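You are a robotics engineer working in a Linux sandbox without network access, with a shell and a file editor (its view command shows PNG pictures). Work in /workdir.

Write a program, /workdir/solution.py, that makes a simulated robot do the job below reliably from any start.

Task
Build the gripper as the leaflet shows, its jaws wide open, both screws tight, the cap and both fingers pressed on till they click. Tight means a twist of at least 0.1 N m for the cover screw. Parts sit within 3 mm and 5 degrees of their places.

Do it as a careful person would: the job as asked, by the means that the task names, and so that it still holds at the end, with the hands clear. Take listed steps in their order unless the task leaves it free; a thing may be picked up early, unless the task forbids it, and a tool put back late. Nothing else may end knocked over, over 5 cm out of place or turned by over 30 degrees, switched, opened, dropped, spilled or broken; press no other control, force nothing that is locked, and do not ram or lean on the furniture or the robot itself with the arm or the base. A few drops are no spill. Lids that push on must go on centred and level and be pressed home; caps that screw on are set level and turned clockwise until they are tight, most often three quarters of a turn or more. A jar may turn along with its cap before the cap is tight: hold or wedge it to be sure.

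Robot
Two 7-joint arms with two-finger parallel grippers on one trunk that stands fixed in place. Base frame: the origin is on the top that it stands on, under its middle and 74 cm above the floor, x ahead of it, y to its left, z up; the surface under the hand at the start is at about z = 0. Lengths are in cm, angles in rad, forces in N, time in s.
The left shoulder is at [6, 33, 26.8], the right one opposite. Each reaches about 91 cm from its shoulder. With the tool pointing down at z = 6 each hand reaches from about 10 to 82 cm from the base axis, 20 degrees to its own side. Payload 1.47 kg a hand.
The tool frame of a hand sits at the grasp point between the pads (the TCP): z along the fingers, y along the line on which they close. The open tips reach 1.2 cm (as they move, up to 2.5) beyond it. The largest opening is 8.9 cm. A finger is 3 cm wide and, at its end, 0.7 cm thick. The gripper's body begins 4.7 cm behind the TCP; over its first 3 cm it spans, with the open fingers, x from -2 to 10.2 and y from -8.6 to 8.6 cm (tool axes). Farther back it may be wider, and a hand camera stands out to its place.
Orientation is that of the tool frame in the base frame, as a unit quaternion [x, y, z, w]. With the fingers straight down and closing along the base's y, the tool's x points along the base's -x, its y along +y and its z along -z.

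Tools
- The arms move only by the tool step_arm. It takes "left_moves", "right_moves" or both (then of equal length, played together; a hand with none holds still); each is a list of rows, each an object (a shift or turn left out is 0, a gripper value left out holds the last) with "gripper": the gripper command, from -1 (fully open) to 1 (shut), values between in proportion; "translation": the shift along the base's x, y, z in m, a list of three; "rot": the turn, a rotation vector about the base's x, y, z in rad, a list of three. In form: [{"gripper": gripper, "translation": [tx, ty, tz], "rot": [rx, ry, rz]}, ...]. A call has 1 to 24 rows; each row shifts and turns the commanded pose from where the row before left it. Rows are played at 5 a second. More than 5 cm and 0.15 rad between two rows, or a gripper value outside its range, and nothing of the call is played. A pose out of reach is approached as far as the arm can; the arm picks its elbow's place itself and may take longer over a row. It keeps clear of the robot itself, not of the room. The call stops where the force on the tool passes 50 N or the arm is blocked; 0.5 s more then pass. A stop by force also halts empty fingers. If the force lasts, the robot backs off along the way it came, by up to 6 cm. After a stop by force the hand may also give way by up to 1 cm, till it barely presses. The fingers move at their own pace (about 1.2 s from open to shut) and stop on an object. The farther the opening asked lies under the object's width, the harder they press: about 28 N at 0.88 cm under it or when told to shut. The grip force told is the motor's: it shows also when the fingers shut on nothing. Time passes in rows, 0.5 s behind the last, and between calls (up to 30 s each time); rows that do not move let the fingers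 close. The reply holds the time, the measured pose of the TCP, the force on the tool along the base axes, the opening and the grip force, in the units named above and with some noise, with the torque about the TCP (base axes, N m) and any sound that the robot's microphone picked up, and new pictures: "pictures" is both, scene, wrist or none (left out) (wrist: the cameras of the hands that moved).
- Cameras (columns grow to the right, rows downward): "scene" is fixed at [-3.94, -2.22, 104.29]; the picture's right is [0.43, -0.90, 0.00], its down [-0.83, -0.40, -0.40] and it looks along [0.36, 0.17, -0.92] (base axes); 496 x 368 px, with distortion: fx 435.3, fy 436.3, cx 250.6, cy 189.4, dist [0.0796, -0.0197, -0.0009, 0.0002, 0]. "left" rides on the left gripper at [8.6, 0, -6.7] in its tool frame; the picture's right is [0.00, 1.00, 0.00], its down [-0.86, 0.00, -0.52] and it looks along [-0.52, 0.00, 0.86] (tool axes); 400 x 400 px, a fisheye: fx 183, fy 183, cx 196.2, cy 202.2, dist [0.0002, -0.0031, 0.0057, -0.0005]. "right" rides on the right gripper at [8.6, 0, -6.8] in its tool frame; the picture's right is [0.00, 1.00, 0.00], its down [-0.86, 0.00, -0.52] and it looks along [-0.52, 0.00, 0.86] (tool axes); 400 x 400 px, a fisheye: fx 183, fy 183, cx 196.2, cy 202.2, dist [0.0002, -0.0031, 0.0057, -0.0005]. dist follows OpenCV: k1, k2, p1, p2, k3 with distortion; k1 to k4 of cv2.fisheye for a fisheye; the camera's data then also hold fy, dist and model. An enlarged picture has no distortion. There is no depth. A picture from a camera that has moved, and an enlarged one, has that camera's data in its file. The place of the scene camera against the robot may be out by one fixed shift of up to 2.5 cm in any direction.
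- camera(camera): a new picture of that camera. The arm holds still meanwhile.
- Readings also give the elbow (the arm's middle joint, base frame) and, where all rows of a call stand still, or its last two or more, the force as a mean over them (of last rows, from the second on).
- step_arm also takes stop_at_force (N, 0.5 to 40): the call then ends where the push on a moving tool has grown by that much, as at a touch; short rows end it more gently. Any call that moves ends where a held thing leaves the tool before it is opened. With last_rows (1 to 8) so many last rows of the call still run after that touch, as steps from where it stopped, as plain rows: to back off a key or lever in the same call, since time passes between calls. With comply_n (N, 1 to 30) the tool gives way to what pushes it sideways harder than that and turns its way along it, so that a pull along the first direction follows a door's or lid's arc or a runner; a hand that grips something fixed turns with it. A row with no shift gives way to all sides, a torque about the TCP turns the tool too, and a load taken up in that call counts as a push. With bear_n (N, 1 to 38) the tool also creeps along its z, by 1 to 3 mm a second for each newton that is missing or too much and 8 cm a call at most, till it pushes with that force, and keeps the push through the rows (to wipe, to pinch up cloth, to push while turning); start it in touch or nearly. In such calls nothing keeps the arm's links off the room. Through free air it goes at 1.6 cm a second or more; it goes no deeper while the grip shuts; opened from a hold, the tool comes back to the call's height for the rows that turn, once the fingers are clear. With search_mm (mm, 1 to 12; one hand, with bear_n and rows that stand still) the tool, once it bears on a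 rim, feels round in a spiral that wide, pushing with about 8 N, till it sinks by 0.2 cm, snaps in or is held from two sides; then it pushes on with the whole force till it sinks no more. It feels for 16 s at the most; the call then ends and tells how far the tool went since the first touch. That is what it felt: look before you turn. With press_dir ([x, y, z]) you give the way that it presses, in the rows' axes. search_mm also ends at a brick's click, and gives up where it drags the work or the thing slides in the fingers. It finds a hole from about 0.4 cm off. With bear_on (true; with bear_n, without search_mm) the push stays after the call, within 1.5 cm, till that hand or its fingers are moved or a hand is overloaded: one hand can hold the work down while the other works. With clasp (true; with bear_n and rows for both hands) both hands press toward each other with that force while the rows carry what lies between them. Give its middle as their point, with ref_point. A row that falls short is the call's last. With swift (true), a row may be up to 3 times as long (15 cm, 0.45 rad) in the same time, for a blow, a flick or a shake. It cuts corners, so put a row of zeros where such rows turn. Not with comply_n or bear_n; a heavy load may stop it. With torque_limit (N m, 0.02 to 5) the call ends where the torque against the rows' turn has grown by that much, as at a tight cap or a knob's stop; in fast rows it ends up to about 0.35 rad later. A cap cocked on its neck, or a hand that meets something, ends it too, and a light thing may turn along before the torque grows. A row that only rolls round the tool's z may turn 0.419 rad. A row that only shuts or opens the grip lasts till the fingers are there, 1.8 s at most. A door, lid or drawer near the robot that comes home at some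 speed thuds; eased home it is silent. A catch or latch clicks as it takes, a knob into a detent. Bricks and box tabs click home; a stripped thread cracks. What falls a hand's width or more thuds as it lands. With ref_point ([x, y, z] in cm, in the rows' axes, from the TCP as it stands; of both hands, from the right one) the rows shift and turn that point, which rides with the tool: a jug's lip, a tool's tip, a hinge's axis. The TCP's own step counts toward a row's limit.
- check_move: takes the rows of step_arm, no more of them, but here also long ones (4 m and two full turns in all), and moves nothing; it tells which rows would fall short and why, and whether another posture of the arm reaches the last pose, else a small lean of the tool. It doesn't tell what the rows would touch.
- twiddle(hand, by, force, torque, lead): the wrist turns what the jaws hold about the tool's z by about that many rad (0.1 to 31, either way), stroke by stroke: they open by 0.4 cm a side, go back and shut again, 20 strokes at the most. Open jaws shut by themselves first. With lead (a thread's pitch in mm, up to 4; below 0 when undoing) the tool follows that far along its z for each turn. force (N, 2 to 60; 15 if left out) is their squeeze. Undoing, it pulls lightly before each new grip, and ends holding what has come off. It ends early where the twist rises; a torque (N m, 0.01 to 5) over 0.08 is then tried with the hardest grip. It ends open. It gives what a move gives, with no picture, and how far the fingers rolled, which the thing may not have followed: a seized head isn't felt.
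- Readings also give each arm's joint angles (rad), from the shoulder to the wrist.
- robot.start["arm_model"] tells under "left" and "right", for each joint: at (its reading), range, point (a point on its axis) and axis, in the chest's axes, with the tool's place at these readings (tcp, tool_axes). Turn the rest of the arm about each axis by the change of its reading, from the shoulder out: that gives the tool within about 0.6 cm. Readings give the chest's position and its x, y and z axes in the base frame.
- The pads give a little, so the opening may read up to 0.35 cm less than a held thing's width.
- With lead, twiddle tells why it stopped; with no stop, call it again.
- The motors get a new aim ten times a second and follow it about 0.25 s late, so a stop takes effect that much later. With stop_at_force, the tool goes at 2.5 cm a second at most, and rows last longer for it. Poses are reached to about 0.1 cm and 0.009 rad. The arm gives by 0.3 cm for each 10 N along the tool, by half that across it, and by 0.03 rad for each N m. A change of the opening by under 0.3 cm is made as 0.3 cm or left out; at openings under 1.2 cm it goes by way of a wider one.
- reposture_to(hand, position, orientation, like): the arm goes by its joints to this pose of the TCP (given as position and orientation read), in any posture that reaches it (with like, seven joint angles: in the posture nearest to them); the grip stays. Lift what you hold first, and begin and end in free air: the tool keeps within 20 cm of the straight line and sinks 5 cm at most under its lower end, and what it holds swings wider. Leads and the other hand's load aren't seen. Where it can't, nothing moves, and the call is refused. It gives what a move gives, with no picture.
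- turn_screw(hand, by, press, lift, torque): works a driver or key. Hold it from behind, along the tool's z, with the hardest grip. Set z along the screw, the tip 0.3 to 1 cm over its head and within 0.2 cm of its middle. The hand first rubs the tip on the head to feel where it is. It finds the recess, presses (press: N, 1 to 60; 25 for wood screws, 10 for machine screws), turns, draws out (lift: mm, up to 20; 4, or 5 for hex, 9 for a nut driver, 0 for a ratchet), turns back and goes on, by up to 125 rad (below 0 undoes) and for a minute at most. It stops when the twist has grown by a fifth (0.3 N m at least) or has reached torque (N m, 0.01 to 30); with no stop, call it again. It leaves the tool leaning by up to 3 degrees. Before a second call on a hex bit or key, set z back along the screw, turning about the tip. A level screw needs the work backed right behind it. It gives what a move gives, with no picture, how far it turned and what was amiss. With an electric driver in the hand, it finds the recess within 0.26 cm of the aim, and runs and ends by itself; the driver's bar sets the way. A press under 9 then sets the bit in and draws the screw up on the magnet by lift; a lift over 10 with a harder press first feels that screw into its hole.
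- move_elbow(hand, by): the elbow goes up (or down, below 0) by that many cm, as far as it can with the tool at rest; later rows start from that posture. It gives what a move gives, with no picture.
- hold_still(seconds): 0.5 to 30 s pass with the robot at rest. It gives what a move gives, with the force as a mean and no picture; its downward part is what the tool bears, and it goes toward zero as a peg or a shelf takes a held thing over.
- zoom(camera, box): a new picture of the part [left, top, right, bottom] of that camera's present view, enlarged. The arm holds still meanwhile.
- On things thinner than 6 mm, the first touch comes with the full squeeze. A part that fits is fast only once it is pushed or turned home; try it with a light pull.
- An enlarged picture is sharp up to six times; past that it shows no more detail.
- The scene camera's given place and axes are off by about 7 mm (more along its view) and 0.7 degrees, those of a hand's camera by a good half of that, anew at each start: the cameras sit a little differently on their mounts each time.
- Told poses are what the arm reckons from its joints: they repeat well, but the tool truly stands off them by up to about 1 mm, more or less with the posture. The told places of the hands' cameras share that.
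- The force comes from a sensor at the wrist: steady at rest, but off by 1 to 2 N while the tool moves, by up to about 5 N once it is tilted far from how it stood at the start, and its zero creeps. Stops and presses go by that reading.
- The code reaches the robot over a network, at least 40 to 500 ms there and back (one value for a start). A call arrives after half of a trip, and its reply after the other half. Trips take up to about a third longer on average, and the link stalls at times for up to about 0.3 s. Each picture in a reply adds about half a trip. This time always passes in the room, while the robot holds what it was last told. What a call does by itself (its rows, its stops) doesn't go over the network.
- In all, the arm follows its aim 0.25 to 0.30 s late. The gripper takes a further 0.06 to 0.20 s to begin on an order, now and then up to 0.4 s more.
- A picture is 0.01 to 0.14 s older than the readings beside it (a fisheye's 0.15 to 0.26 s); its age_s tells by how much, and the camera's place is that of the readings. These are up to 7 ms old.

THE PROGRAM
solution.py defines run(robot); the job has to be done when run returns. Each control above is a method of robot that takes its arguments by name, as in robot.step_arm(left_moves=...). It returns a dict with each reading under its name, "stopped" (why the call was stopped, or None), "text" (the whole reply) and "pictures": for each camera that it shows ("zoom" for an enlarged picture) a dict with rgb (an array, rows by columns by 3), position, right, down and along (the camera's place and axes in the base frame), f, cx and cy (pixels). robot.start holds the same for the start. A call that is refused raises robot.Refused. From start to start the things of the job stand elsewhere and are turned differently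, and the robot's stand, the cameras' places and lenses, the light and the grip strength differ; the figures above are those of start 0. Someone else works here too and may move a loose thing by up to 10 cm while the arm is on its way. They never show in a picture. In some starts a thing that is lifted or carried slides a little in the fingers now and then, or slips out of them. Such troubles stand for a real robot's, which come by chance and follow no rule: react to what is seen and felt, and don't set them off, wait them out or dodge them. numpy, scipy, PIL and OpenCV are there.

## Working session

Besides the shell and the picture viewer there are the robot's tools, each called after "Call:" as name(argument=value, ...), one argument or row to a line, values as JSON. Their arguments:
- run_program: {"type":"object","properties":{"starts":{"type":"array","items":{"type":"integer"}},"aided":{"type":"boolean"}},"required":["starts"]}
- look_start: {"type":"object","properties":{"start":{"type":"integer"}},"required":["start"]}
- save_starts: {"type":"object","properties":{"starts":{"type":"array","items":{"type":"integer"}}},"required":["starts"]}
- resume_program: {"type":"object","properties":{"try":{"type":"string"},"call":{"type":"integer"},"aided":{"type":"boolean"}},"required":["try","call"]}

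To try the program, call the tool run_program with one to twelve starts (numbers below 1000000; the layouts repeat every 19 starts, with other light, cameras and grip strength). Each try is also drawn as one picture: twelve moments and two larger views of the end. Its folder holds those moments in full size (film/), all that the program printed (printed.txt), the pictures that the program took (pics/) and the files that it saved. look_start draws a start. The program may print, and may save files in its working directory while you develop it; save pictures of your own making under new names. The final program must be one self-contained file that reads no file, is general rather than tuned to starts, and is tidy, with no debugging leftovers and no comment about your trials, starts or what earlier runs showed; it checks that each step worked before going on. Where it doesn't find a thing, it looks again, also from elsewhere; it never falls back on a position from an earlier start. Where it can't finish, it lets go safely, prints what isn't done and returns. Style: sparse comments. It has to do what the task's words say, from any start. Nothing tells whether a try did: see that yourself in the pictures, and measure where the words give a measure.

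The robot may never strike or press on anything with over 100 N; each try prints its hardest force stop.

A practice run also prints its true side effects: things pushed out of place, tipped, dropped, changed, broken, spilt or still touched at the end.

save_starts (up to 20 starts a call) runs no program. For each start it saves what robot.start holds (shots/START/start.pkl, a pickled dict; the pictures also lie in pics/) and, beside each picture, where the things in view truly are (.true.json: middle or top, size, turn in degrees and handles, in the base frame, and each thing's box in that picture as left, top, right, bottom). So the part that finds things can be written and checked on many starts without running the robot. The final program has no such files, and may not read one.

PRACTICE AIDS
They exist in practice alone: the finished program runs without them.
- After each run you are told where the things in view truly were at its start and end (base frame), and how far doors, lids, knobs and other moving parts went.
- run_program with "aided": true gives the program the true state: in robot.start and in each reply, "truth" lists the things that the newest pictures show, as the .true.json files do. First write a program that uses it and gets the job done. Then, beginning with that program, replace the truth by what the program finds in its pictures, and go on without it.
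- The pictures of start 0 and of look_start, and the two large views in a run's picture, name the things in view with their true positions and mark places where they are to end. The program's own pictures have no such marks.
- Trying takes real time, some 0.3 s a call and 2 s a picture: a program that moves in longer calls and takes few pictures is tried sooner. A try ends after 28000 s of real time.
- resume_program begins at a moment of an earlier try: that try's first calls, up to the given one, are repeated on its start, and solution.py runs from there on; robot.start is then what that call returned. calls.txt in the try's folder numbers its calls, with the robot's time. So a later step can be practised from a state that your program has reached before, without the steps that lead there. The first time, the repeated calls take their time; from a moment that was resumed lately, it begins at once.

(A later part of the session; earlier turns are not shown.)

View /workdir/v/a.png

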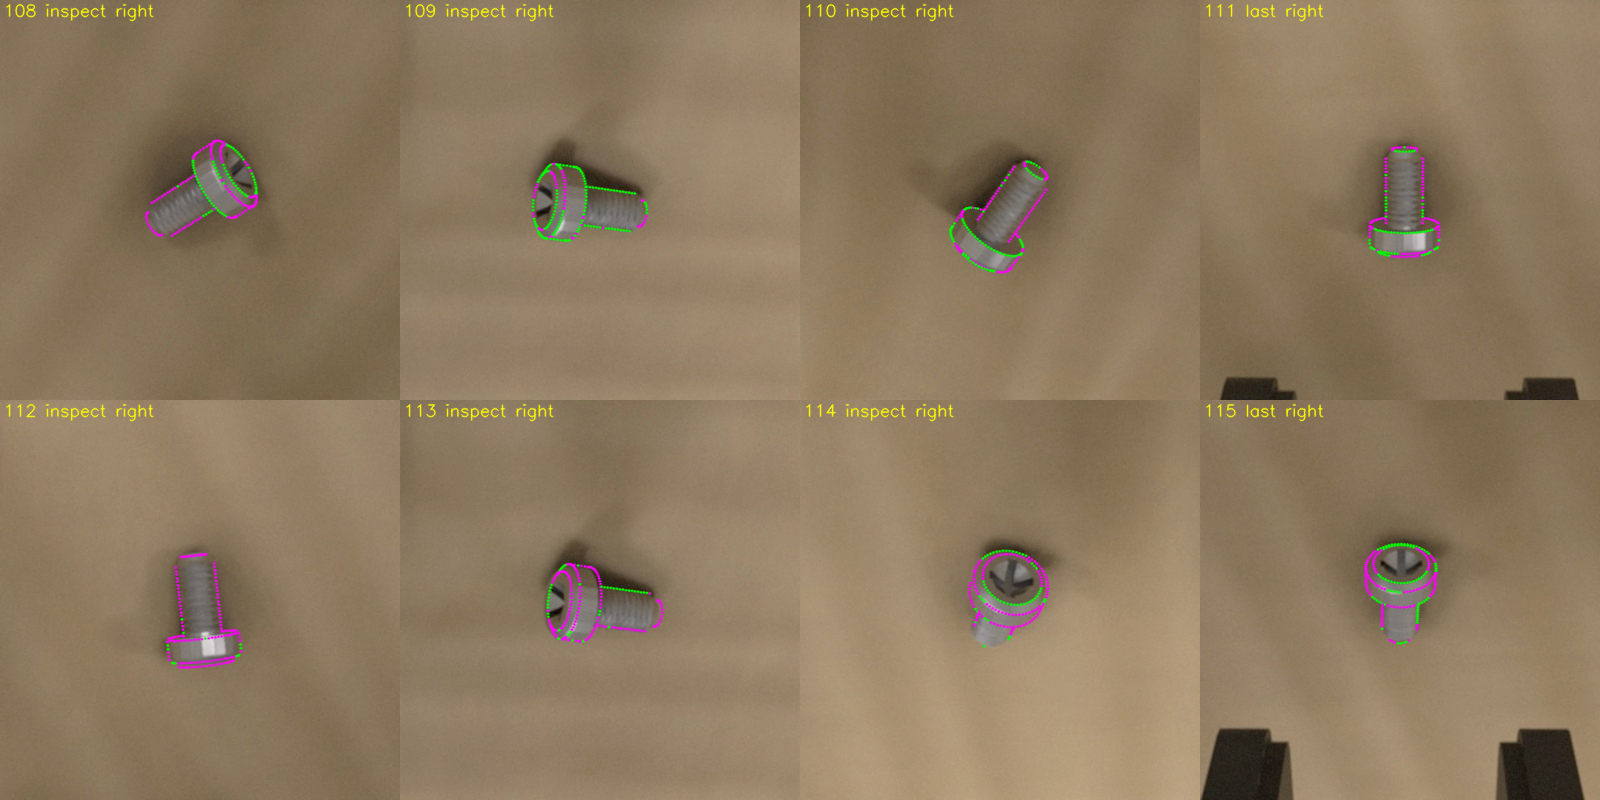

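```bash
cd /workdir; wc -l src/*.py; cat src/a_geom.py src/b_shape.py src/c_parts.py
```

```text
    88 src/a_geom.py
   108 src/b_shape.py
   138 src/c_parts.py
   289 src/d_vision.py
   375 src/e_motion.py
   401 src/f_scene.py
   183 src/g_grasp.py
   260 src/h_handle.py
   373 src/i_job.py
    56 src/y_debug.py
  2271 total
"""Builds the leaflet's rack-and-pinion gripper with two arms. Lengths are in cm."""
import collections
import copy
import itertools

import cv2
import numpy as np
from numpy.linalg import inv, norm
from scipy.spatial import ConvexHull
from scipy.spatial.transform import Rotation

PI = np.pi
X, Y, Z = np.eye(3)
HANDS = ("left", "right")


class Failed(Exception):
    """A step that did not work."""


class Refusal(Failed):
    """A call that the robot would not play."""


def other(hand):
    return HANDS[hand == "left"]


# ---------------------------------------------------------------- poses

def pose(at=(0, 0, 0), rot=None):
    T = np.eye(4)
    T[:3, 3] = at
    if rot is not None:
        T[:3, :3] = rot
    return T


def shift(x=0.0, y=0.0, z=0.0):
    return pose((x, y, z))


def turn(axis, angle=1.0):
    return pose(rot=Rotation.from_rotvec(np.multiply(axis, angle)).as_matrix())


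def carry(T, points):
    return np.asarray(points, float) @ T[:3, :3].T + T[:3, 3]


def unit(v):
    return v / (norm(v, axis=-1, keepdims=True) + 1e-12)


def gap_between(A, B):
    """Shift and rotation vector, in the outer frame, that take pose A to pose B."""
    return np.r_[B[:3, 3] - A[:3, 3], Rotation.from_matrix(B[:3, :3] @ A[:3, :3].T).as_rotvec()]


def nudged(T, d):
    return pose(T[:3, 3] + d[:3], turn(d[3:])[:3, :3] @ T[:3, :3])


def heading(v):
    return np.arctan2(v[1], v[0])


def angle_between(a, b):
    return np.arccos(np.clip(unit(a) @ unit(b), -1, 1))


def wrap(angle, period=2 * PI):
    return (angle + period / 2) % period - period / 2


def swung(T, axis, to):
    """T, turned about its origin by the least angle that lays its own axis along 'to'."""
    now = T[:3, :3] @ axis
    hinge = np.cross(now, to)
    if norm(hinge) < 1e-6:
        hinge = np.cross(now, (0, 1, 0) if abs(now[1]) < 0.9 else (1, 0, 0))
    return nudged(T, np.r_[0, 0, 0, unit(hinge) * angle_between(now, to)])


def tool_down(yaw=0.0, pitch=0.0):
    """Fingers down; a positive pitch lifts the camera's side."""
    return turn(Z, yaw) @ turn(Y, PI + pitch)


# ---------------------------------------------------------------- shapes

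def rect(x0, x1, y0, y1):
    return [(x0, y0), (x1, y0), (x1, y1), (x0, y1)]


def prism(outline, z0, z1, cut=False, edges="bst"):
    """'edges' names those that show: bottom, sides, top."""
    return dict(outline=np.array(outline, float), z=(z0, z1), cut=cut, edges=edges)


def rod(r, z0, z1, at=(0, 0), cut=False, edges="bst"):
    """With two radii, a cone."""
    a, radii = np.arange(48) * PI / 24, np.broadcast_to(r, 2)
    return dict(prism(np.c_[np.cos(a), np.sin(a)] * radii.min() + at, z0, z1, cut, edges), r=radii, at=np.array(at, float))


class Shape:
    """A stack of prisms and rods, with sample points along its edges."""

    def __init__(self, solids, spacing, cell=0.01):
        self.solids, self.spacing, self.cell = solids, spacing, cell
        corners = np.vstack([np.c_[s["outline"], np.full(len(s["outline"]), z)]
                             for s in solids if not s["cut"] for z in s["z"]])
        self.hull = corners[ConvexHull(corners).vertices]
        self.levels = np.unique([s["z"] for s in solids])
        self.low, self.high = corners.min(0), corners.max(0)
        self.middle = (self.low + self.high) / 2
        self.radius = norm(self.hull - self.middle, axis=1).max()
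        self.layers = self._raster()
        self.points, self.tangents = self._edges()
        self.sketches = {}

    def _raster(self):
        size = np.ceil((self.high - self.low)[:2] / self.cell).astype(int) + 3
        layers = np.zeros((len(self.levels) + 1, size[1], size[0]), np.uint8)
        for layer, z in zip(layers[1:], (self.levels[1:] + self.levels[:-1]) / 2):
            for s in self.solids:
                if s["z"][0] < z < s["z"][1]:
                    pixels = np.round(((s["outline"] - self.low[:2]) / self.cell + 1) * 16).astype(np.int32)
                    cv2.fillPoly(layer, [pixels], int(not s["cut"]), shift=4)
            layer[:] = cv2.erode(layer, np.ones((3, 3), np.uint8))
        return layers

    def _along(self, a, b):
        n = max(1, int(norm(b - a) / self.spacing + 0.37))
        return a + (b - a) * ((np.arange(n) + 0.5) / n)[:, None], np.tile(unit(b - a), (n, 1))

    def _edges(self):
        runs = []
        for s in self.solids:
            for z, name, r in zip(s["z"], "bt", s.get("r", (0, 0))):
                if name not in s["edges"]:
                    continue
                if r:
                    a = np.linspace(0, 2 * PI, max(12, int(2 * PI * r / self.spacing)), endpoint=False)
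                    out = np.c_[np.cos(a), np.sin(a), 0 * a]
                    runs.append((out * r + np.r_[s["at"], z], np.cross(Z, out)))
                else:
                    ring = np.c_[s["outline"], np.full(len(s["outline"]), z)]
                    runs += [self._along(a, b) for a, b in zip(ring, np.roll(ring, -1, 0))]
            if "s" in s["edges"] and "r" not in s:
                runs += [self._along(np.r_[c, s["z"][0]], np.r_[c, s["z"][1]]) for c in s["outline"]]
        return tuple(np.vstack(part) for part in zip(*runs))

    def edges_from(self, eye):
        """The edge points that this eye sees, with their tangents."""
        runs = [(self.points, self.tangents)]
        for s in self.solids:
            if "r" in s and "s" in s["edges"] and not s["cut"]:
                (r0, r1), (z0, z1), away = s["r"], s["z"], eye[:2] - s["at"]
                cosine = (r0 + (r1 - r0) * (eye[2] - z0) / (z1 - z0)) / (norm(away) + 1e-9)
                for a in heading(away) + np.arccos(cosine) * np.array(SIDES) if abs(cosine) < 1 else ():
                    out = np.array([np.cos(a), np.sin(a)])
                    runs.append(self._along(np.r_[s["at"] + r0 * out, z0], np.r_[s["at"] + r1 * out, z1]))
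        points, tangents = (np.vstack(part) for part in zip(*runs))
        seen = ~self.hides(points, eye) & (np.abs((tangents * unit(points - eye)).sum(1)) < 0.95)
        return points[seen], tangents[seen]

    def sketch(self, eye):
        """A few of the edge points seen from about that way, and the length of edge that each stands for."""
        key = tuple(np.round(unit(eye - self.middle) * 5))
        if key not in self.sketches:
            points, tangents = self.edges_from(self.middle + unit(np.array(key)) * 40)
            shown = np.sqrt(1 - (tangents @ unit(np.array(key))) ** 2).cumsum()
            picked = np.searchsorted(shown, (np.arange(70) + 0.5) * shown[-1] / 70)
            self.sketches[key] = points[picked], tangents[picked], shown[-1] * self.spacing / 70
        return self.sketches[key]

    def inside(self, points):
        cells = ((points[..., :2] - self.low[:2]) / self.cell + 1.5).astype(np.int32)
        return self.layers[np.searchsorted(self.levels, points[..., 2]),
                           cells[..., 1].clip(0, self.layers.shape[1] - 1),
                           cells[..., 0].clip(0, self.layers.shape[2] - 1)] > 0

    def hides(self, points, eye, samples=40):
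        """Which points this shape hides from the eye, all in its own frame."""
        way = unit(eye - points) + 1e-9
        a, b = (self.low - points) / way, (self.high - points) / way
        near = np.maximum(np.minimum(a, b).max(1), 5 * self.cell)
        far = np.minimum(np.maximum(a, b).min(1), norm(eye - points, axis=1))
        hit = far > near
        if hit.any():
            t = near[hit, None] + (far - near)[hit, None] * np.linspace(0.02, 1, samples) ** 1.5
            hit[hit] = self.inside(points[hit, None] + way[hit, None] * t[..., None]).any(1)
        return hit


# ---------------------------------------------------------------- the things

BOARD_TOP, FLOOR, RIM, LID = 0.9, 4.98, 6.0, 6.8   # heights: a board; the body's pocket, rim and cover
POST, HOLE = 4.34, 6.0                             # how far out the open jaws' posts and the screws stand
SIDES = (-1, 1)


def body_solids():
    solids = [rod(4.75, 0, 1.0, edges="t"), rod(2.3, 1.0, 3.7, edges=""), prism(rect(-6.8, 6.8, -2.9, 2.9), 3.7, RIM),
              prism(rect(-5.24, 5.24, -2.455, 2.455), FLOOR, RIM, cut=True, edges="t"),
              rod(0.3, FLOOR, 8.7, edges="st"), rod(0.2, 8.7, 8.8, edges="t")]
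    for s in SIDES:
        solids += [rod(0.335, FLOOR, RIM, (s * HOLE, 0), cut=True, edges="t"),
                   rod(0.25, RIM, 6.62, (s * 6.0, s * 1.9), edges="st"), rod(0.15, 6.62, 6.72, (s * 6.0, s * 1.9), edges="t")]
    return solids


def cover_solids():
    solids = [prism(rect(-6.8, 6.8, -2.9, 2.9), 0, 0.8), rod(0.925, 0, 0.8, cut=True)]
    for s in SIDES:
        solids += [prism(rect(s * 2.69, s * 4.975, -0.57, 0.57), 0, 0.8, cut=True),
                   rod(0.335, 0, 0.8, (s * HOLE, 0), cut=True), rod(0.275, 0, 0.8, (s * 6.0, s * 1.9), cut=True)]
    return solids


def slide_solids():
    teeth = [(x + dx, y) for x in 1.61 + 0.785 * np.arange(5, -1, -1)
             for dx, y in ((0.275, -1.55), (0.083, -1.02), (-0.083, -1.02), (-0.275, -1.55))]
    outline = [(-0.8, -2.35), (5.9, -2.35), (5.9, -1.55), *teeth, (0.8, -1.55), (0.8, 2.35), (-0.8, 2.35)]
    bulk = [prism(rect(-0.8, 0.8, -2.35, 2.35), 0, 0.98, edges=""), prism(rect(0.8, 5.9, -2.35, -1.02), 0, 0.98, edges="")]
    return [prism(outline, 0, 0.98), prism(rect(-0.5, 0.5, -0.5, 0.5), 0.98, 3.3),
            prism(rect(-0.42, 0.42, -0.42, 0.42), 3.3, 3.4, edges="t")], bulk


def pinion_solids():
    tooth = np.array([(0.915, -0.154), (1.22, -0.168), (1.47, -0.06), (1.47, 0.06), (1.22, 0.168), (0.915, 0.154)])
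    outline = np.vstack([tooth @ turn(Z, PI / 2 + k * PI / 5)[:2, :2].T for k in range(10)])
    return [prism(outline, 0, 0.95), rod(0.6, 0.95, 2.6), rod(0.35, 0, 2.6, cut=True)], [rod(1.47, 0, 0.95)]


def driver_solids(edged):
    profile = [(0, 0.07), (0.2, 0.19), (0.5, 0.27), (1.45, 0.29), (10.25, 0.29), (10.26, 0.8), (10.38, 1.08), (10.6, 1.25),
               (11, 1.33), (12.3, 1.23), (12.9, 1.25), (13.5, 1.37), (14.3, 1.5), (15.4, 1.58), (19.3, 1.6), (20, 1.45),
               (20.5, 1.1), (20.8, 0.5)]
    return [rod((r0, r1), z0, z1, edges="" if z0 > edged else "bs" if z0 in (0, 1.45, 10.26, 12.9, 19.3) else "s")
            for (z0, r0), (z1, r1) in zip(profile, profile[1:])]


def board_solids(fitted):
    solids = [prism(rect(-12, 12, -13, 13), 0, BOARD_TOP, edges="t"), prism(rect(-4.5, 4.5, -12.9, -11.85), 0, BOARD_TOP, edges="t")]
    if fitted:
        solids += [rod(0.7, BOARD_TOP, 1.9, (8.5, y), edges="t") for y in (-2.5, -8)]
        solids += [prism(rect(-10, 10, y - 0.2, y + 0.2), BOARD_TOP, 1.2, edges="t") for y in (5.5, 9.5)]
    return solids


class Kind:
    """A sort of thing: its shape, the ways it lies (which of its directions is down), and its symmetry about z."""

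    def __init__(self, name, count, colour, solids, spacing, downs, period=2 * PI, cell=0.01, flips=()):
        solids, bulk = solids if isinstance(solids, tuple) else (solids, solids[:1])
        self.name, self.count, self.colour, self.period = name, count, colour, period
        self.shape, self.bulk = Shape(solids, spacing, cell), bulk + solids[1:]
        self.held = self.shape
        self.downs, self.flips = unit(np.array(downs, float)), [np.eye(4), *flips]

    def lying(self, down, yaw=0.0):
        """The pose on the table, with the middle over the origin."""
        T = turn(Z, yaw) @ swung(np.eye(4), down, -Z)
        return shift(*-carry(T, self.shape.middle)[:2], -carry(T, self.shape.hull)[:, 2].min()) @ T

    def poses(self, step, downs=None):
        found = []
        for down in self.downs if downs is None else downs:
            period = self.period if abs(down[2]) > 0.999 else 2 * PI
            first = self.lying(down)
            found += [turn(Z, yaw) @ first for yaw in np.linspace(0, period, max(1, round(period / step)), endpoint=False)]
        return found

    def any_poses(self, step):
        downs = [(np.sin(tilt) * np.cos(a), np.sin(tilt) * np.sin(a), -np.cos(tilt))
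                 for tilt in np.linspace(0, PI, round(PI / step) + 1)
                 for a in np.linspace(0, self.period, max(1, round(self.period * np.sin(tilt) / step)), endpoint=False)]
        return self.poses(step, np.array(downs))

    def settled(self, T):
        """T made exact, if it is close to a way in which the thing lies on the flat; else None."""
        for down, U in itertools.product(self.downs, self.twins(T)):
            if angle_between(U[:3, :3] @ down, -Z) < 0.08:
                return swung(U @ pose(self.shape.middle), down, -Z) @ pose(-self.shape.middle)
        return None

    def twins(self, T):
        """The poses that look like T; a round thing's first has its x downward."""
        if self.period:
            return [T @ turn(Z, a) @ flip for a in np.arange(0, 2 * PI - 0.01, self.period) for flip in self.flips]
        return [T @ turn(Z, heading(-T[2]) + a) for a in np.arange(24) * PI / 12]

    def twin(self, T, near):
        """Of the poses that look like T, the one most like 'near'."""
        T = max((T @ flip for flip in self.flips), key=lambda U: U[:3, 2] @ near[:3, 2])
        R = T[:3, :3].T @ near[:3, :3]
        angle = np.arctan2(R[1, 0] - R[0, 1], R[0, 0] + R[1, 1])
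        return T @ turn(Z, angle - wrap(angle, self.period) if self.period else angle)


# Colours: hue and its spread in degrees, then the ranges of saturation and brightness.
RED, YELLOW, BLUE = (0, 18, 0.45, 1, 25, 255), (44, 18, 0.62, 1, 35, 255), (220, 25, 0.5, 1, 30, 255)
DARK, PALE, GREY = (0, 180, 0, 0.5, 0, 95), (0, 180, 0, 0.33, 55, 255), (0, 180, 0, 0.36, 20, 255)
ANY = (0, 180, 0, 1, 0, 255)

BODY = Kind("body", 1, DARK, body_solids(), 0.15, [-Z], PI, 0.02)
COVER = Kind("cover", 1, BLUE, cover_solids(), 0.15, [-Z], PI, 0.02)
SLIDE = Kind("slide", 2, PALE, slide_solids(), 0.1, [-Z])
PINION = Kind("pinion", 1, YELLOW, pinion_solids(), 0.1, [-Z], PI / 5)
SCREW = Kind("screw", 2, GREY, [rod(0.2, 0, 0.12, edges="b"), rod(0.287, 0.12, 1.19, edges="s"), rod(0.545, 1.19, 1.52),
                          rod(0.43, 1.52, 1.6, edges="t")], 0.05, [(1, 0, -0.24), Z], 0)
BUSH = Kind("bush", 1, DARK, [rod(0.89, 0, 0.75), rod(1.2, 0.75, 1.55), rod(0.68, 0, 1.55, cut=True)], 0.1, [-Z, Z, X], 0)
CAP = Kind("cap", 1, YELLOW, [rod(1.1, 0, 0.94), rod(1.1, 0.94, 1.31, edges="st"), rod(0.95, 1.31, 1.45, edges="t"),
                      rod(0.33, 0, 0.9, cut=True, edges="b")], 0.1, [-Z, Z, X], 0)
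FINGER = Kind("finger", 2, PALE, [
    prism(rect(-1, 1, -1, 1), 0, 1.42), prism(rect(-1, 1, -1, 1), 1.42, 2.41, edges="st"),
    prism(rect(-0.57, 0.57, -0.57, 0.57), 0, 1.42, cut=True, edges="b"),
    prism([(-0.4, -0.9), (1, -0.9), (1, -0.37), (0.366, -0.65), (0.366, 0.65), (1, 0.37), (1, 0.9), (-0.4, 0.9)], 2.41, 4.56)],
    0.1, [-X, X, -Y, Y, -Z])
PAD = Kind("pad", 2, RED, [prism([(0.77, -1.1), (0.77, 1.1), (0, 1.1), (0, 0.32), (-0.635, 0.6), (-0.635, -0.6), (0, -0.32),
                             (0, -1.1)], 0, 3.1)], 0.1, [-Z, X, -X], flips=[shift(z=3.1) @ turn(X, PI)])
DRIVER = Kind("screwdriver", 1, ANY, driver_solids(21), 0.15, [(1, 0, -0.05)], 0, 0.02)
DRIVER.held = Shape(driver_solids(10.3), 0.08, 0.02)   # the handle is not round: only the shaft tells the pose well
BOARD = Kind("jaw board", 1, GREY, board_solids(False), 0.5, [-Z], cell=0.1)
TRAY = Kind("cover board", 1, GREY, board_solids(True), 0.5, [-Z], cell=0.1)
LEAFLET = Kind("leaflet", 1, ANY, [prism(rect(-21, 21, 0, 30.5), -0.3, 0, edges="t")], 0.6, [(0, -0.87, -0.5)], cell=0.1)

PALM = Shape([prism(rect(-2.2, 2.2, -9, 9), -12, -4.4)], 5, 0.2)
JAW = Shape([prism(rect(-1.58, 1.58, -0.04, 0.75), -4, 0.06), prism(rect(-0.85, 0.85, 0, 1.3), -4, -0.75),
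             prism(rect(-1.4, 1.4, -0.1, 2.2), -7.5, -3.7), prism(rect(-1.0, 1.0, 0, 5), -7.5, -4.6)], 5, 0.02)
```

```bash
cd /workdir; cat src/d_vision.py
```

```text
# ---------------------------------------------------------------- pictures and edge fitting

BINS = 12          # directions of edges told apart in a search
CHANCE = 0.33      # the support that an edge needs to count for a pose
SHIFTS = np.array([s for s in itertools.product(np.linspace(-1, 1, 15), repeat=2) if norm(s) < 1.05])


class View:
    """An enlarged picture with its camera; 'mount' is the hand's correction of the told camera pose."""

    def __init__(self, picture, mount):
        self.rgb, self.f = picture["rgb"], picture["f"]
        self.centre, self.half = np.array([picture["cx"], picture["cy"]]), np.array(self.rgb.shape[1::-1]) / 2
        axes = np.c_[picture["right"], picture["down"], picture["along"]]
        self.told = pose(picture["position"], Rotation.from_matrix(axes).as_matrix())
        self.mount, self.drift, self.screens, self.cache, self.spreads = mount, np.zeros(3), [], {}, {}
        self.blank = np.zeros(self.rgb.shape[:2], bool)

    @property
    def camera(self):
        return shift(*self.drift) @ self.told @ self.mount

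    def project(self, points):
        p = carry(inv(self.camera), points)
        return p[..., :2] / np.maximum(p[..., 2:], 0.1) * self.f + self.centre

    def on_plane(self, pixels, z):
        pixels, camera = np.atleast_2d(pixels), self.camera
        way = np.c_[(pixels - self.centre) / self.f, np.ones(len(pixels))] @ camera[:3, :3].T
        return camera[:3, 3] + way * (z - camera[2, 3]) / np.minimum(way[:, 2:], -1e-3)

    def scale_at(self, point):
        """Pixels to the cm."""
        return self.f / max(1.0, carry(inv(self.camera), point)[2])

    @property
    def ground_scale(self):
        return self.scale_at(self.on_plane(self.half, 0)[0])

    def field(self, blur):
        """Colour gradients as a doubled-angle vector (two channels), and the gradient at which an edge counts half."""
        if blur not in self.cache:
            image = cv2.GaussianBlur(self.rgb.astype(np.float32), (0, 0), blur)
            gx = cv2.Sobel(image, cv2.CV_32F, 1, 0, scale=blur / 8)
            gy = cv2.Sobel(image, cv2.CV_32F, 0, 1, scale=blur / 8)
            mean = np.full((1, 3), 1 / 3)
            self.cache[blur] = np.dstack([cv2.transform(gx * gx - gy * gy, mean), cv2.transform(2 * gx * gy, mean),
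                                          1.0 + 0.02 * cv2.transform(image, mean)])
        return self.cache[blur]

    def responses(self, spread):
        """For each direction, how strong an edge lies within 'spread' pixels; stacked, with a blank margin."""
        if spread not in self.spreads:
            a, b, floor = cv2.split(self.field(0.8 if spread < 3 else 1.5))
            power = np.hypot(a, b) + 1e-6
            strength = power / (power + 2 * floor ** 2)
            disc = cv2.getStructuringElement(cv2.MORPH_ELLIPSE, (2 * spread + 1,) * 2)
            layers = []
            for angle in np.arange(BINS) * 2 * PI / BINS:
                match = np.maximum((a * float(np.cos(angle)) + b * float(np.sin(angle))) / power, 0)
                layer = cv2.blur(cv2.dilate(strength * match * match, disc), (spread | 1,) * 2)
                layers.append(np.pad(100 * (layer - CHANCE) * ~self.blank, 1).astype(np.int8))
            self.spreads[spread] = np.array(layers)
        return self.spreads[spread]

    def coloured(self, colour):
        if colour not in self.cache:
            hue, spread, dull, rich, dark, bright = colour
            h, s, v = cv2.split(cv2.cvtColor(cv2.blur(self.rgb, (3, 3)).astype(np.float32), cv2.COLOR_RGB2HSV))
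            self.cache[colour] = (np.abs(wrap(h - hue, 360)) <= spread) & (s >= dull) & (s <= rich) & (v >= dark) & (v <= bright)
        return self.cache[colour]

    def foreign(self):
        """Pixels that stand out from their wider surroundings."""
        if "foreign" not in self.cache:
            ground = cv2.medianBlur(self.rgb, int(6 * self.ground_scale) | 1) + np.float32(15)
            ratio = np.log((cv2.blur(self.rgb, (3, 3)) + np.float32(15)) / ground)
            self.cache["foreign"] = (np.abs(ratio.mean(2)) > 0.17) | (np.ptp(ratio, axis=2) > 0.12)
        return self.cache["foreign"]

    def blot(self, solids, T):
        """Leaves what these solids cover out of all further searches."""
        self.blank = self.blank | grown(self.silhouette(solids, T), 0.35 * self.ground_scale)
        self.spreads = {}

    def busy_spots(self):
        """Pixels where edges of several directions crowd, with how much they do."""
        scale, (a, b, floor) = self.ground_scale, cv2.split(self.field(0.8))
        power = np.hypot(a, b)
        whole, a, b = (cv2.GaussianBlur(c * ~self.blank / (power + 3 * floor ** 2), (0, 0), 0.5 * scale) for c in (power, a, b))
        busy = whole - np.hypot(a, b)
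        peaks = (busy >= cv2.dilate(busy, np.ones((int(1.6 * scale) | 1,) * 2))) & (busy > 0.2)
        return np.argwhere(peaks)[:, ::-1].astype(float), busy[peaks]

    def sample(self, image, pixels):
        flat = pixels.reshape(len(pixels), -1, 2).astype(np.float32)
        found = cv2.remap(image, flat, None, cv2.INTER_LINEAR, borderMode=cv2.BORDER_REPLICATE)
        return found.reshape(pixels.shape[:-1] + image.shape[2:])

    def open_to(self, points, screens=(), margin=4):
        """Which points lie in the picture, hidden neither by the robot nor by the screens."""
        pixels = self.project(points)
        seen = (np.abs(pixels + 0.5 - self.half) < self.half - margin - 0.5).all(1)
        seen[seen] = ~self.blank[tuple(pixels[seen].astype(int).T[::-1])]
        for shape, T in self.screens + list(screens):
            if seen.any():
                back = inv(T)
                seen[seen] = ~shape.hides(carry(back, points[seen]), carry(back, self.camera[:3, 3]))
        return seen

    def normals(self, points, tangents):
        pixels = self.project(points)
        return pixels, unit(self.project(points + 0.01 * tangents) - pixels)[:, ::-1] * (1, -1)

    def nearest_edges(self, pixels, normals, blur, reach):
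        """Offset along each normal to the likeliest picture edge, that edge's strength (0 to 1), and its weight.

        With a wide reach, the points first agree on one shift."""
        step = max(0.5, blur * 0.7)
        count = int(np.ceil(reach * (1.3 if reach > 4 else 1) / step))
        offsets = np.arange(-count - 1, count + 2) * step
        spots = pixels[:, None] + offsets[:, None] * normals[:, None]
        side = normals[:, None, ::-1] * (1.5 * blur, -1.5 * blur)
        field = sum(self.sample(self.field(blur), spots + k * side) for k in (-1, 0, 1)) / 3
        nx, ny = normals.T[..., None]
        power = np.sqrt(np.maximum(field[..., 0] * (nx * nx - ny * ny) + field[..., 1] * 2 * nx * ny, 0))
        left, mid, right, offsets = power[:, :-2], power[:, 1:-1], power[:, 2:], offsets[1:-1]
        strength = mid ** 2 / (mid ** 2 + field[:, 1:-1, 2] ** 2) * ((mid >= left) & (mid > right))
        rows, agreed = np.arange(len(pixels)), np.zeros(len(pixels))
        if reach > 4:
            soft = strength.copy()
            for k in range(1, count // 3 + 1):
                fade = np.exp(-(4.5 * k / count) ** 2)
                soft[:, k:] = np.maximum(soft[:, k:], fade * strength[:, :-k])
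                soft[:, :-k] = np.maximum(soft[:, :-k], fade * strength[:, k:])
            along = reach * SHIFTS @ normals.T
            votes = soft[rows, np.round(along / step).astype(int) + count].sum(1)
            agreed, reach = along[(votes * (1 - 0.1 * (SHIFTS ** 2).sum(1))).argmax()], reach / 2
        best = (strength * np.exp(-((offsets - agreed[:, None]) / reach) ** 2)).argmax(1)
        left, mid, right, strength = (a[rows, best] for a in (left, mid, right, strength))
        miss = offsets[best] + (0.5 * (right - left) / (2 * mid - left - right + 1e-6)).clip(-0.5, 0.5) * step
        return miss, strength, strength / np.sqrt(1 + ((miss - agreed) / (0.35 * reach)) ** 2) / blur

    def silhouette(self, solids, T):
        mask = np.zeros(self.rgb.shape[:2], np.uint8)
        for s in solids:
            corners = carry(T, np.vstack([np.c_[s["outline"], np.full(len(s["outline"]), z)] for z in s["z"]]))
            depth = carry(inv(self.camera), corners)[:, 2] - 1
            if not s["cut"] and depth.max() > 0:
                (a, da), (b, db) = ((corners[side], depth[side, None]) for side in (depth > 0, depth <= 0))
                crossings = (a[:, None] * -db + b * da[:, None]) / (da[:, None] - db)
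                pixels = self.project(np.vstack([a, crossings.reshape(-1, 3)]))
                cv2.fillConvexPoly(mask, cv2.convexHull(pixels.round().astype(np.int32)), 1)
        return mask > 0


class Model:
    """Shapes that move as one, with how far their pose may stray: (shifts, turns) along the axes of 'frame'."""

    def __init__(self, members, T, leeway, frame=None):
        self.members = [(members, np.eye(4))] if isinstance(members, Shape) else members
        self.T = self.prior = T
        axes = np.kron(np.eye(2), np.eye(3) if frame is None else frame[:3, :3])
        self.hold = 3.0 / np.array(leeway)[:, None] * axes.T
        self.share = self.least = self.gain = self.length = 0.0

    def placed(self):
        return [(shape, self.T @ T) for shape, T in self.members]

    @property
    def first(self):
        return self.T @ self.members[0][1]

    def outline(self, view, screens):
        """Visible edge points and tangents in the model's frame, and the length that each stands for."""
        runs, placed = [], self.placed()
        for (shape, own), member in zip(self.members, placed):
            T = member[1]
            points, tangents = shape.edges_from(carry(inv(T), view.camera[:3, 3]))
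            seen = view.open_to(carry(T, points), screens + [m for m in placed if m is not member])
            runs.append((carry(own, points[seen]), tangents[seen] @ own[:3, :3].T, np.full(seen.sum(), shape.spacing)))
        return [np.concatenate(part) for part in zip(*runs)]


def schedule(reach):
    """Blur and reach, from coarse to fine."""
    reaches = np.geomspace(max(reach, 2.5), 2.0, 3 + int(2.2 * np.log2(max(reach, 2.5) / 2)))
    return [(min((0.8, 1.5, 3.0), key=lambda b: abs(b - r / 10)), r) for r in reaches] + [(0.8, 2.0)]


def fit(views, models, slack, screens=(), wobble=0.05, calibrate=False):
    """Draws the models, which may be out by 'slack', onto the pictures' edges, and notes how well they agree.

    Each camera may stand off by 'wobble'; with 'calibrate', their common mount is corrected too."""
    views, n = [copy.copy(v) for v in views], 6 * len(models)
    size, drifts = n + 3 * len(views) + 6, [v.drift for v in views]
    steps = schedule(slack * max(v.scale_at(models[0].T[:3, 3]) for v in views))
    for k, (blur, reach) in enumerate(steps):
        if k in (0, len(steps) // 2 + 1):
            outlines = [[m.outline(v, list(screens) + [p for other in models if other is not m for p in other.placed()])
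                         for v in views] for m in models]
        H, g = np.zeros((size, size)), np.zeros(size)

        def add(columns, A, b):
            H[np.ix_(columns, columns)] += A.T @ A
            g[columns] += A.T @ b

        for i, model in enumerate(models):
            own_columns, found, lengths = 6 * i + np.arange(6), [np.zeros(1)], [np.full(1, 0.01)]
            add(own_columns, model.hold, model.hold @ gap_between(model.T, model.prior))
            for j, (view, (points, tangents, length)) in enumerate(zip(views, outlines[i])):
                if not len(points):
                    continue
                points, camera = carry(model.T, points), view.camera
                pixels, normals = view.normals(points, tangents @ model.T[:3, :3].T)
                miss, strength, weight = view.nearest_edges(pixels, normals, blur, reach)
                p = carry(inv(camera), points)
                slope = np.c_[normals, -(normals * p[:, :2]).sum(1) / p[:, 2]] * (view.f / p[:, 2] * weight)[:, None]
                outer = slope @ camera[:3, :3].T
                add(np.r_[own_columns, n + 3 * j + np.arange(3), size - 6:size],
                    np.c_[outer, np.cross(points - model.T[:3, 3], outer), -outer, -slope, np.cross(slope, p)], miss * weight)
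                found.append(strength * np.exp(-0.125 * miss ** 2))
                lengths.append(length)
            model.least = min([f @ l / l.sum() for f, l in zip(found, lengths) if l.sum() > 1.5], default=0)
            found, lengths = np.concatenate(found), np.concatenate(lengths)
            model.length, model.share = lengths.sum(), found @ lengths / lengths.sum()
            model.gain = (model.share - CHANCE) * model.length
        for j, (view, off) in enumerate(zip(views, np.broadcast_to(wobble, len(views)))):
            add(n + 3 * j + np.arange(3), np.eye(3) * 3 / off, (drifts[j] - view.drift) * 3 / off)
        hold = np.diag(3 / np.array([0.3, 0.3, 0.6, 0.006, 0.006, 0.006]) * (1 if calibrate else 1e4))
        add(np.arange(size - 6, size), hold, hold @ gap_between(views[0].mount, np.eye(4)) * calibrate)
        step = np.linalg.solve(H, g)
        for i, model in enumerate(models):
            model.T = nudged(model.T, step[6 * i:6 * i + 6])
        for j, view in enumerate(views):
            view.drift = view.drift + step[n + 3 * j:n + 3 * j + 3]
        if calibrate:
            views[0].mount[:] = views[0].mount @ nudged(np.eye(4), step[-6:])
    return views


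def search(views, shape, poses, places, grain):
    """Slides each pose over the places; gives the best placing of each with its gain, best first."""
    centre, places = places.mean(0), places.astype(np.float32)
    totals = np.zeros((len(poses), len(places)), np.float32)
    for view in views:
        pixels, back = view.project(places + poses[0][:3, :3] @ shape.middle), inv(view.camera)
        scale = view.ground_scale
        near = np.flatnonzero((np.abs(pixels - view.half) < view.half + scale * shape.radius).all(1))
        if not len(near):
            continue
        layers = view.responses(int(np.clip(round(0.7 * grain * scale), 1, 9)))
        (_, height, width), centre = layers.shape, places[near].mean(0)
        moves = (places[near] @ back[:3, :3].T).astype(np.float32).T[..., None]
        for total, T in zip(totals, poses):
            points, tangents, length = shape.sketch(carry(inv(T), view.camera[:3, 3] - centre))
            points = carry(T, points)
            normals = view.normals(points + centre, tangents @ T[:3, :3].T)[1]
            layer = np.round(heading(normals.T) * BINS / PI).astype(np.int32) % BINS
            x, y, z = moves + carry(back, points).astype(np.float32).T[:, None]
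            z = np.float32(view.f) / np.maximum(z, 1)
            u = (x * z + np.float32(view.centre[0] + 1.5)).clip(0, width - 1).astype(np.int32)
            v = (y * z + np.float32(view.centre[1] + 1.5)).clip(0, height - 1).astype(np.int32)
            total[near] += layers.take((layer * height + v) * width + u).sum(1, dtype=np.int32) * (length / 100)
    return [(totals[i].max(), shift(*places[totals[i].argmax()]) @ poses[i]) for i in np.argsort(-totals.max(1))]


def grid(centre, half, grain, heights=(0.0,)):
    xs, ys = (c + grain * np.arange(-round(h / grain), round(h / grain) + 1) for c, h in zip(centre, np.broadcast_to(half, 2)))
    return np.array(list(itertools.product(xs, ys, heights)))


def grown(mask, pixels):
    return cv2.dilate(mask.astype(np.uint8), cv2.getStructuringElement(cv2.MORPH_ELLIPSE, (int(2 * pixels) | 1,) * 2)) > 0


def tint(views, kind, T, alone=False):
    """How much of what the thing would cover has its colour; if it lies alone, also how well it stands out."""
    counts = np.array([0, 1.0, 0, 1.0])
    for view in views:
        covered, coloured = view.silhouette(kind.bulk, T), view.coloured(kind.colour) & ~view.blank
        if alone:
            ring = grown(covered, 0.9 * view.ground_scale) & ~grown(covered, 0.35 * view.ground_scale) & ~view.blank
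            coloured = coloured & view.foreign()
            counts[2:] += (ring & coloured).sum(), ring.sum()
        counts[:2] += (covered & coloured).sum(), (covered & ~view.blank).sum() + 0.3 * (covered & view.blank).sum()
    return counts[0] / counts[1] - counts[2] / counts[3]
```

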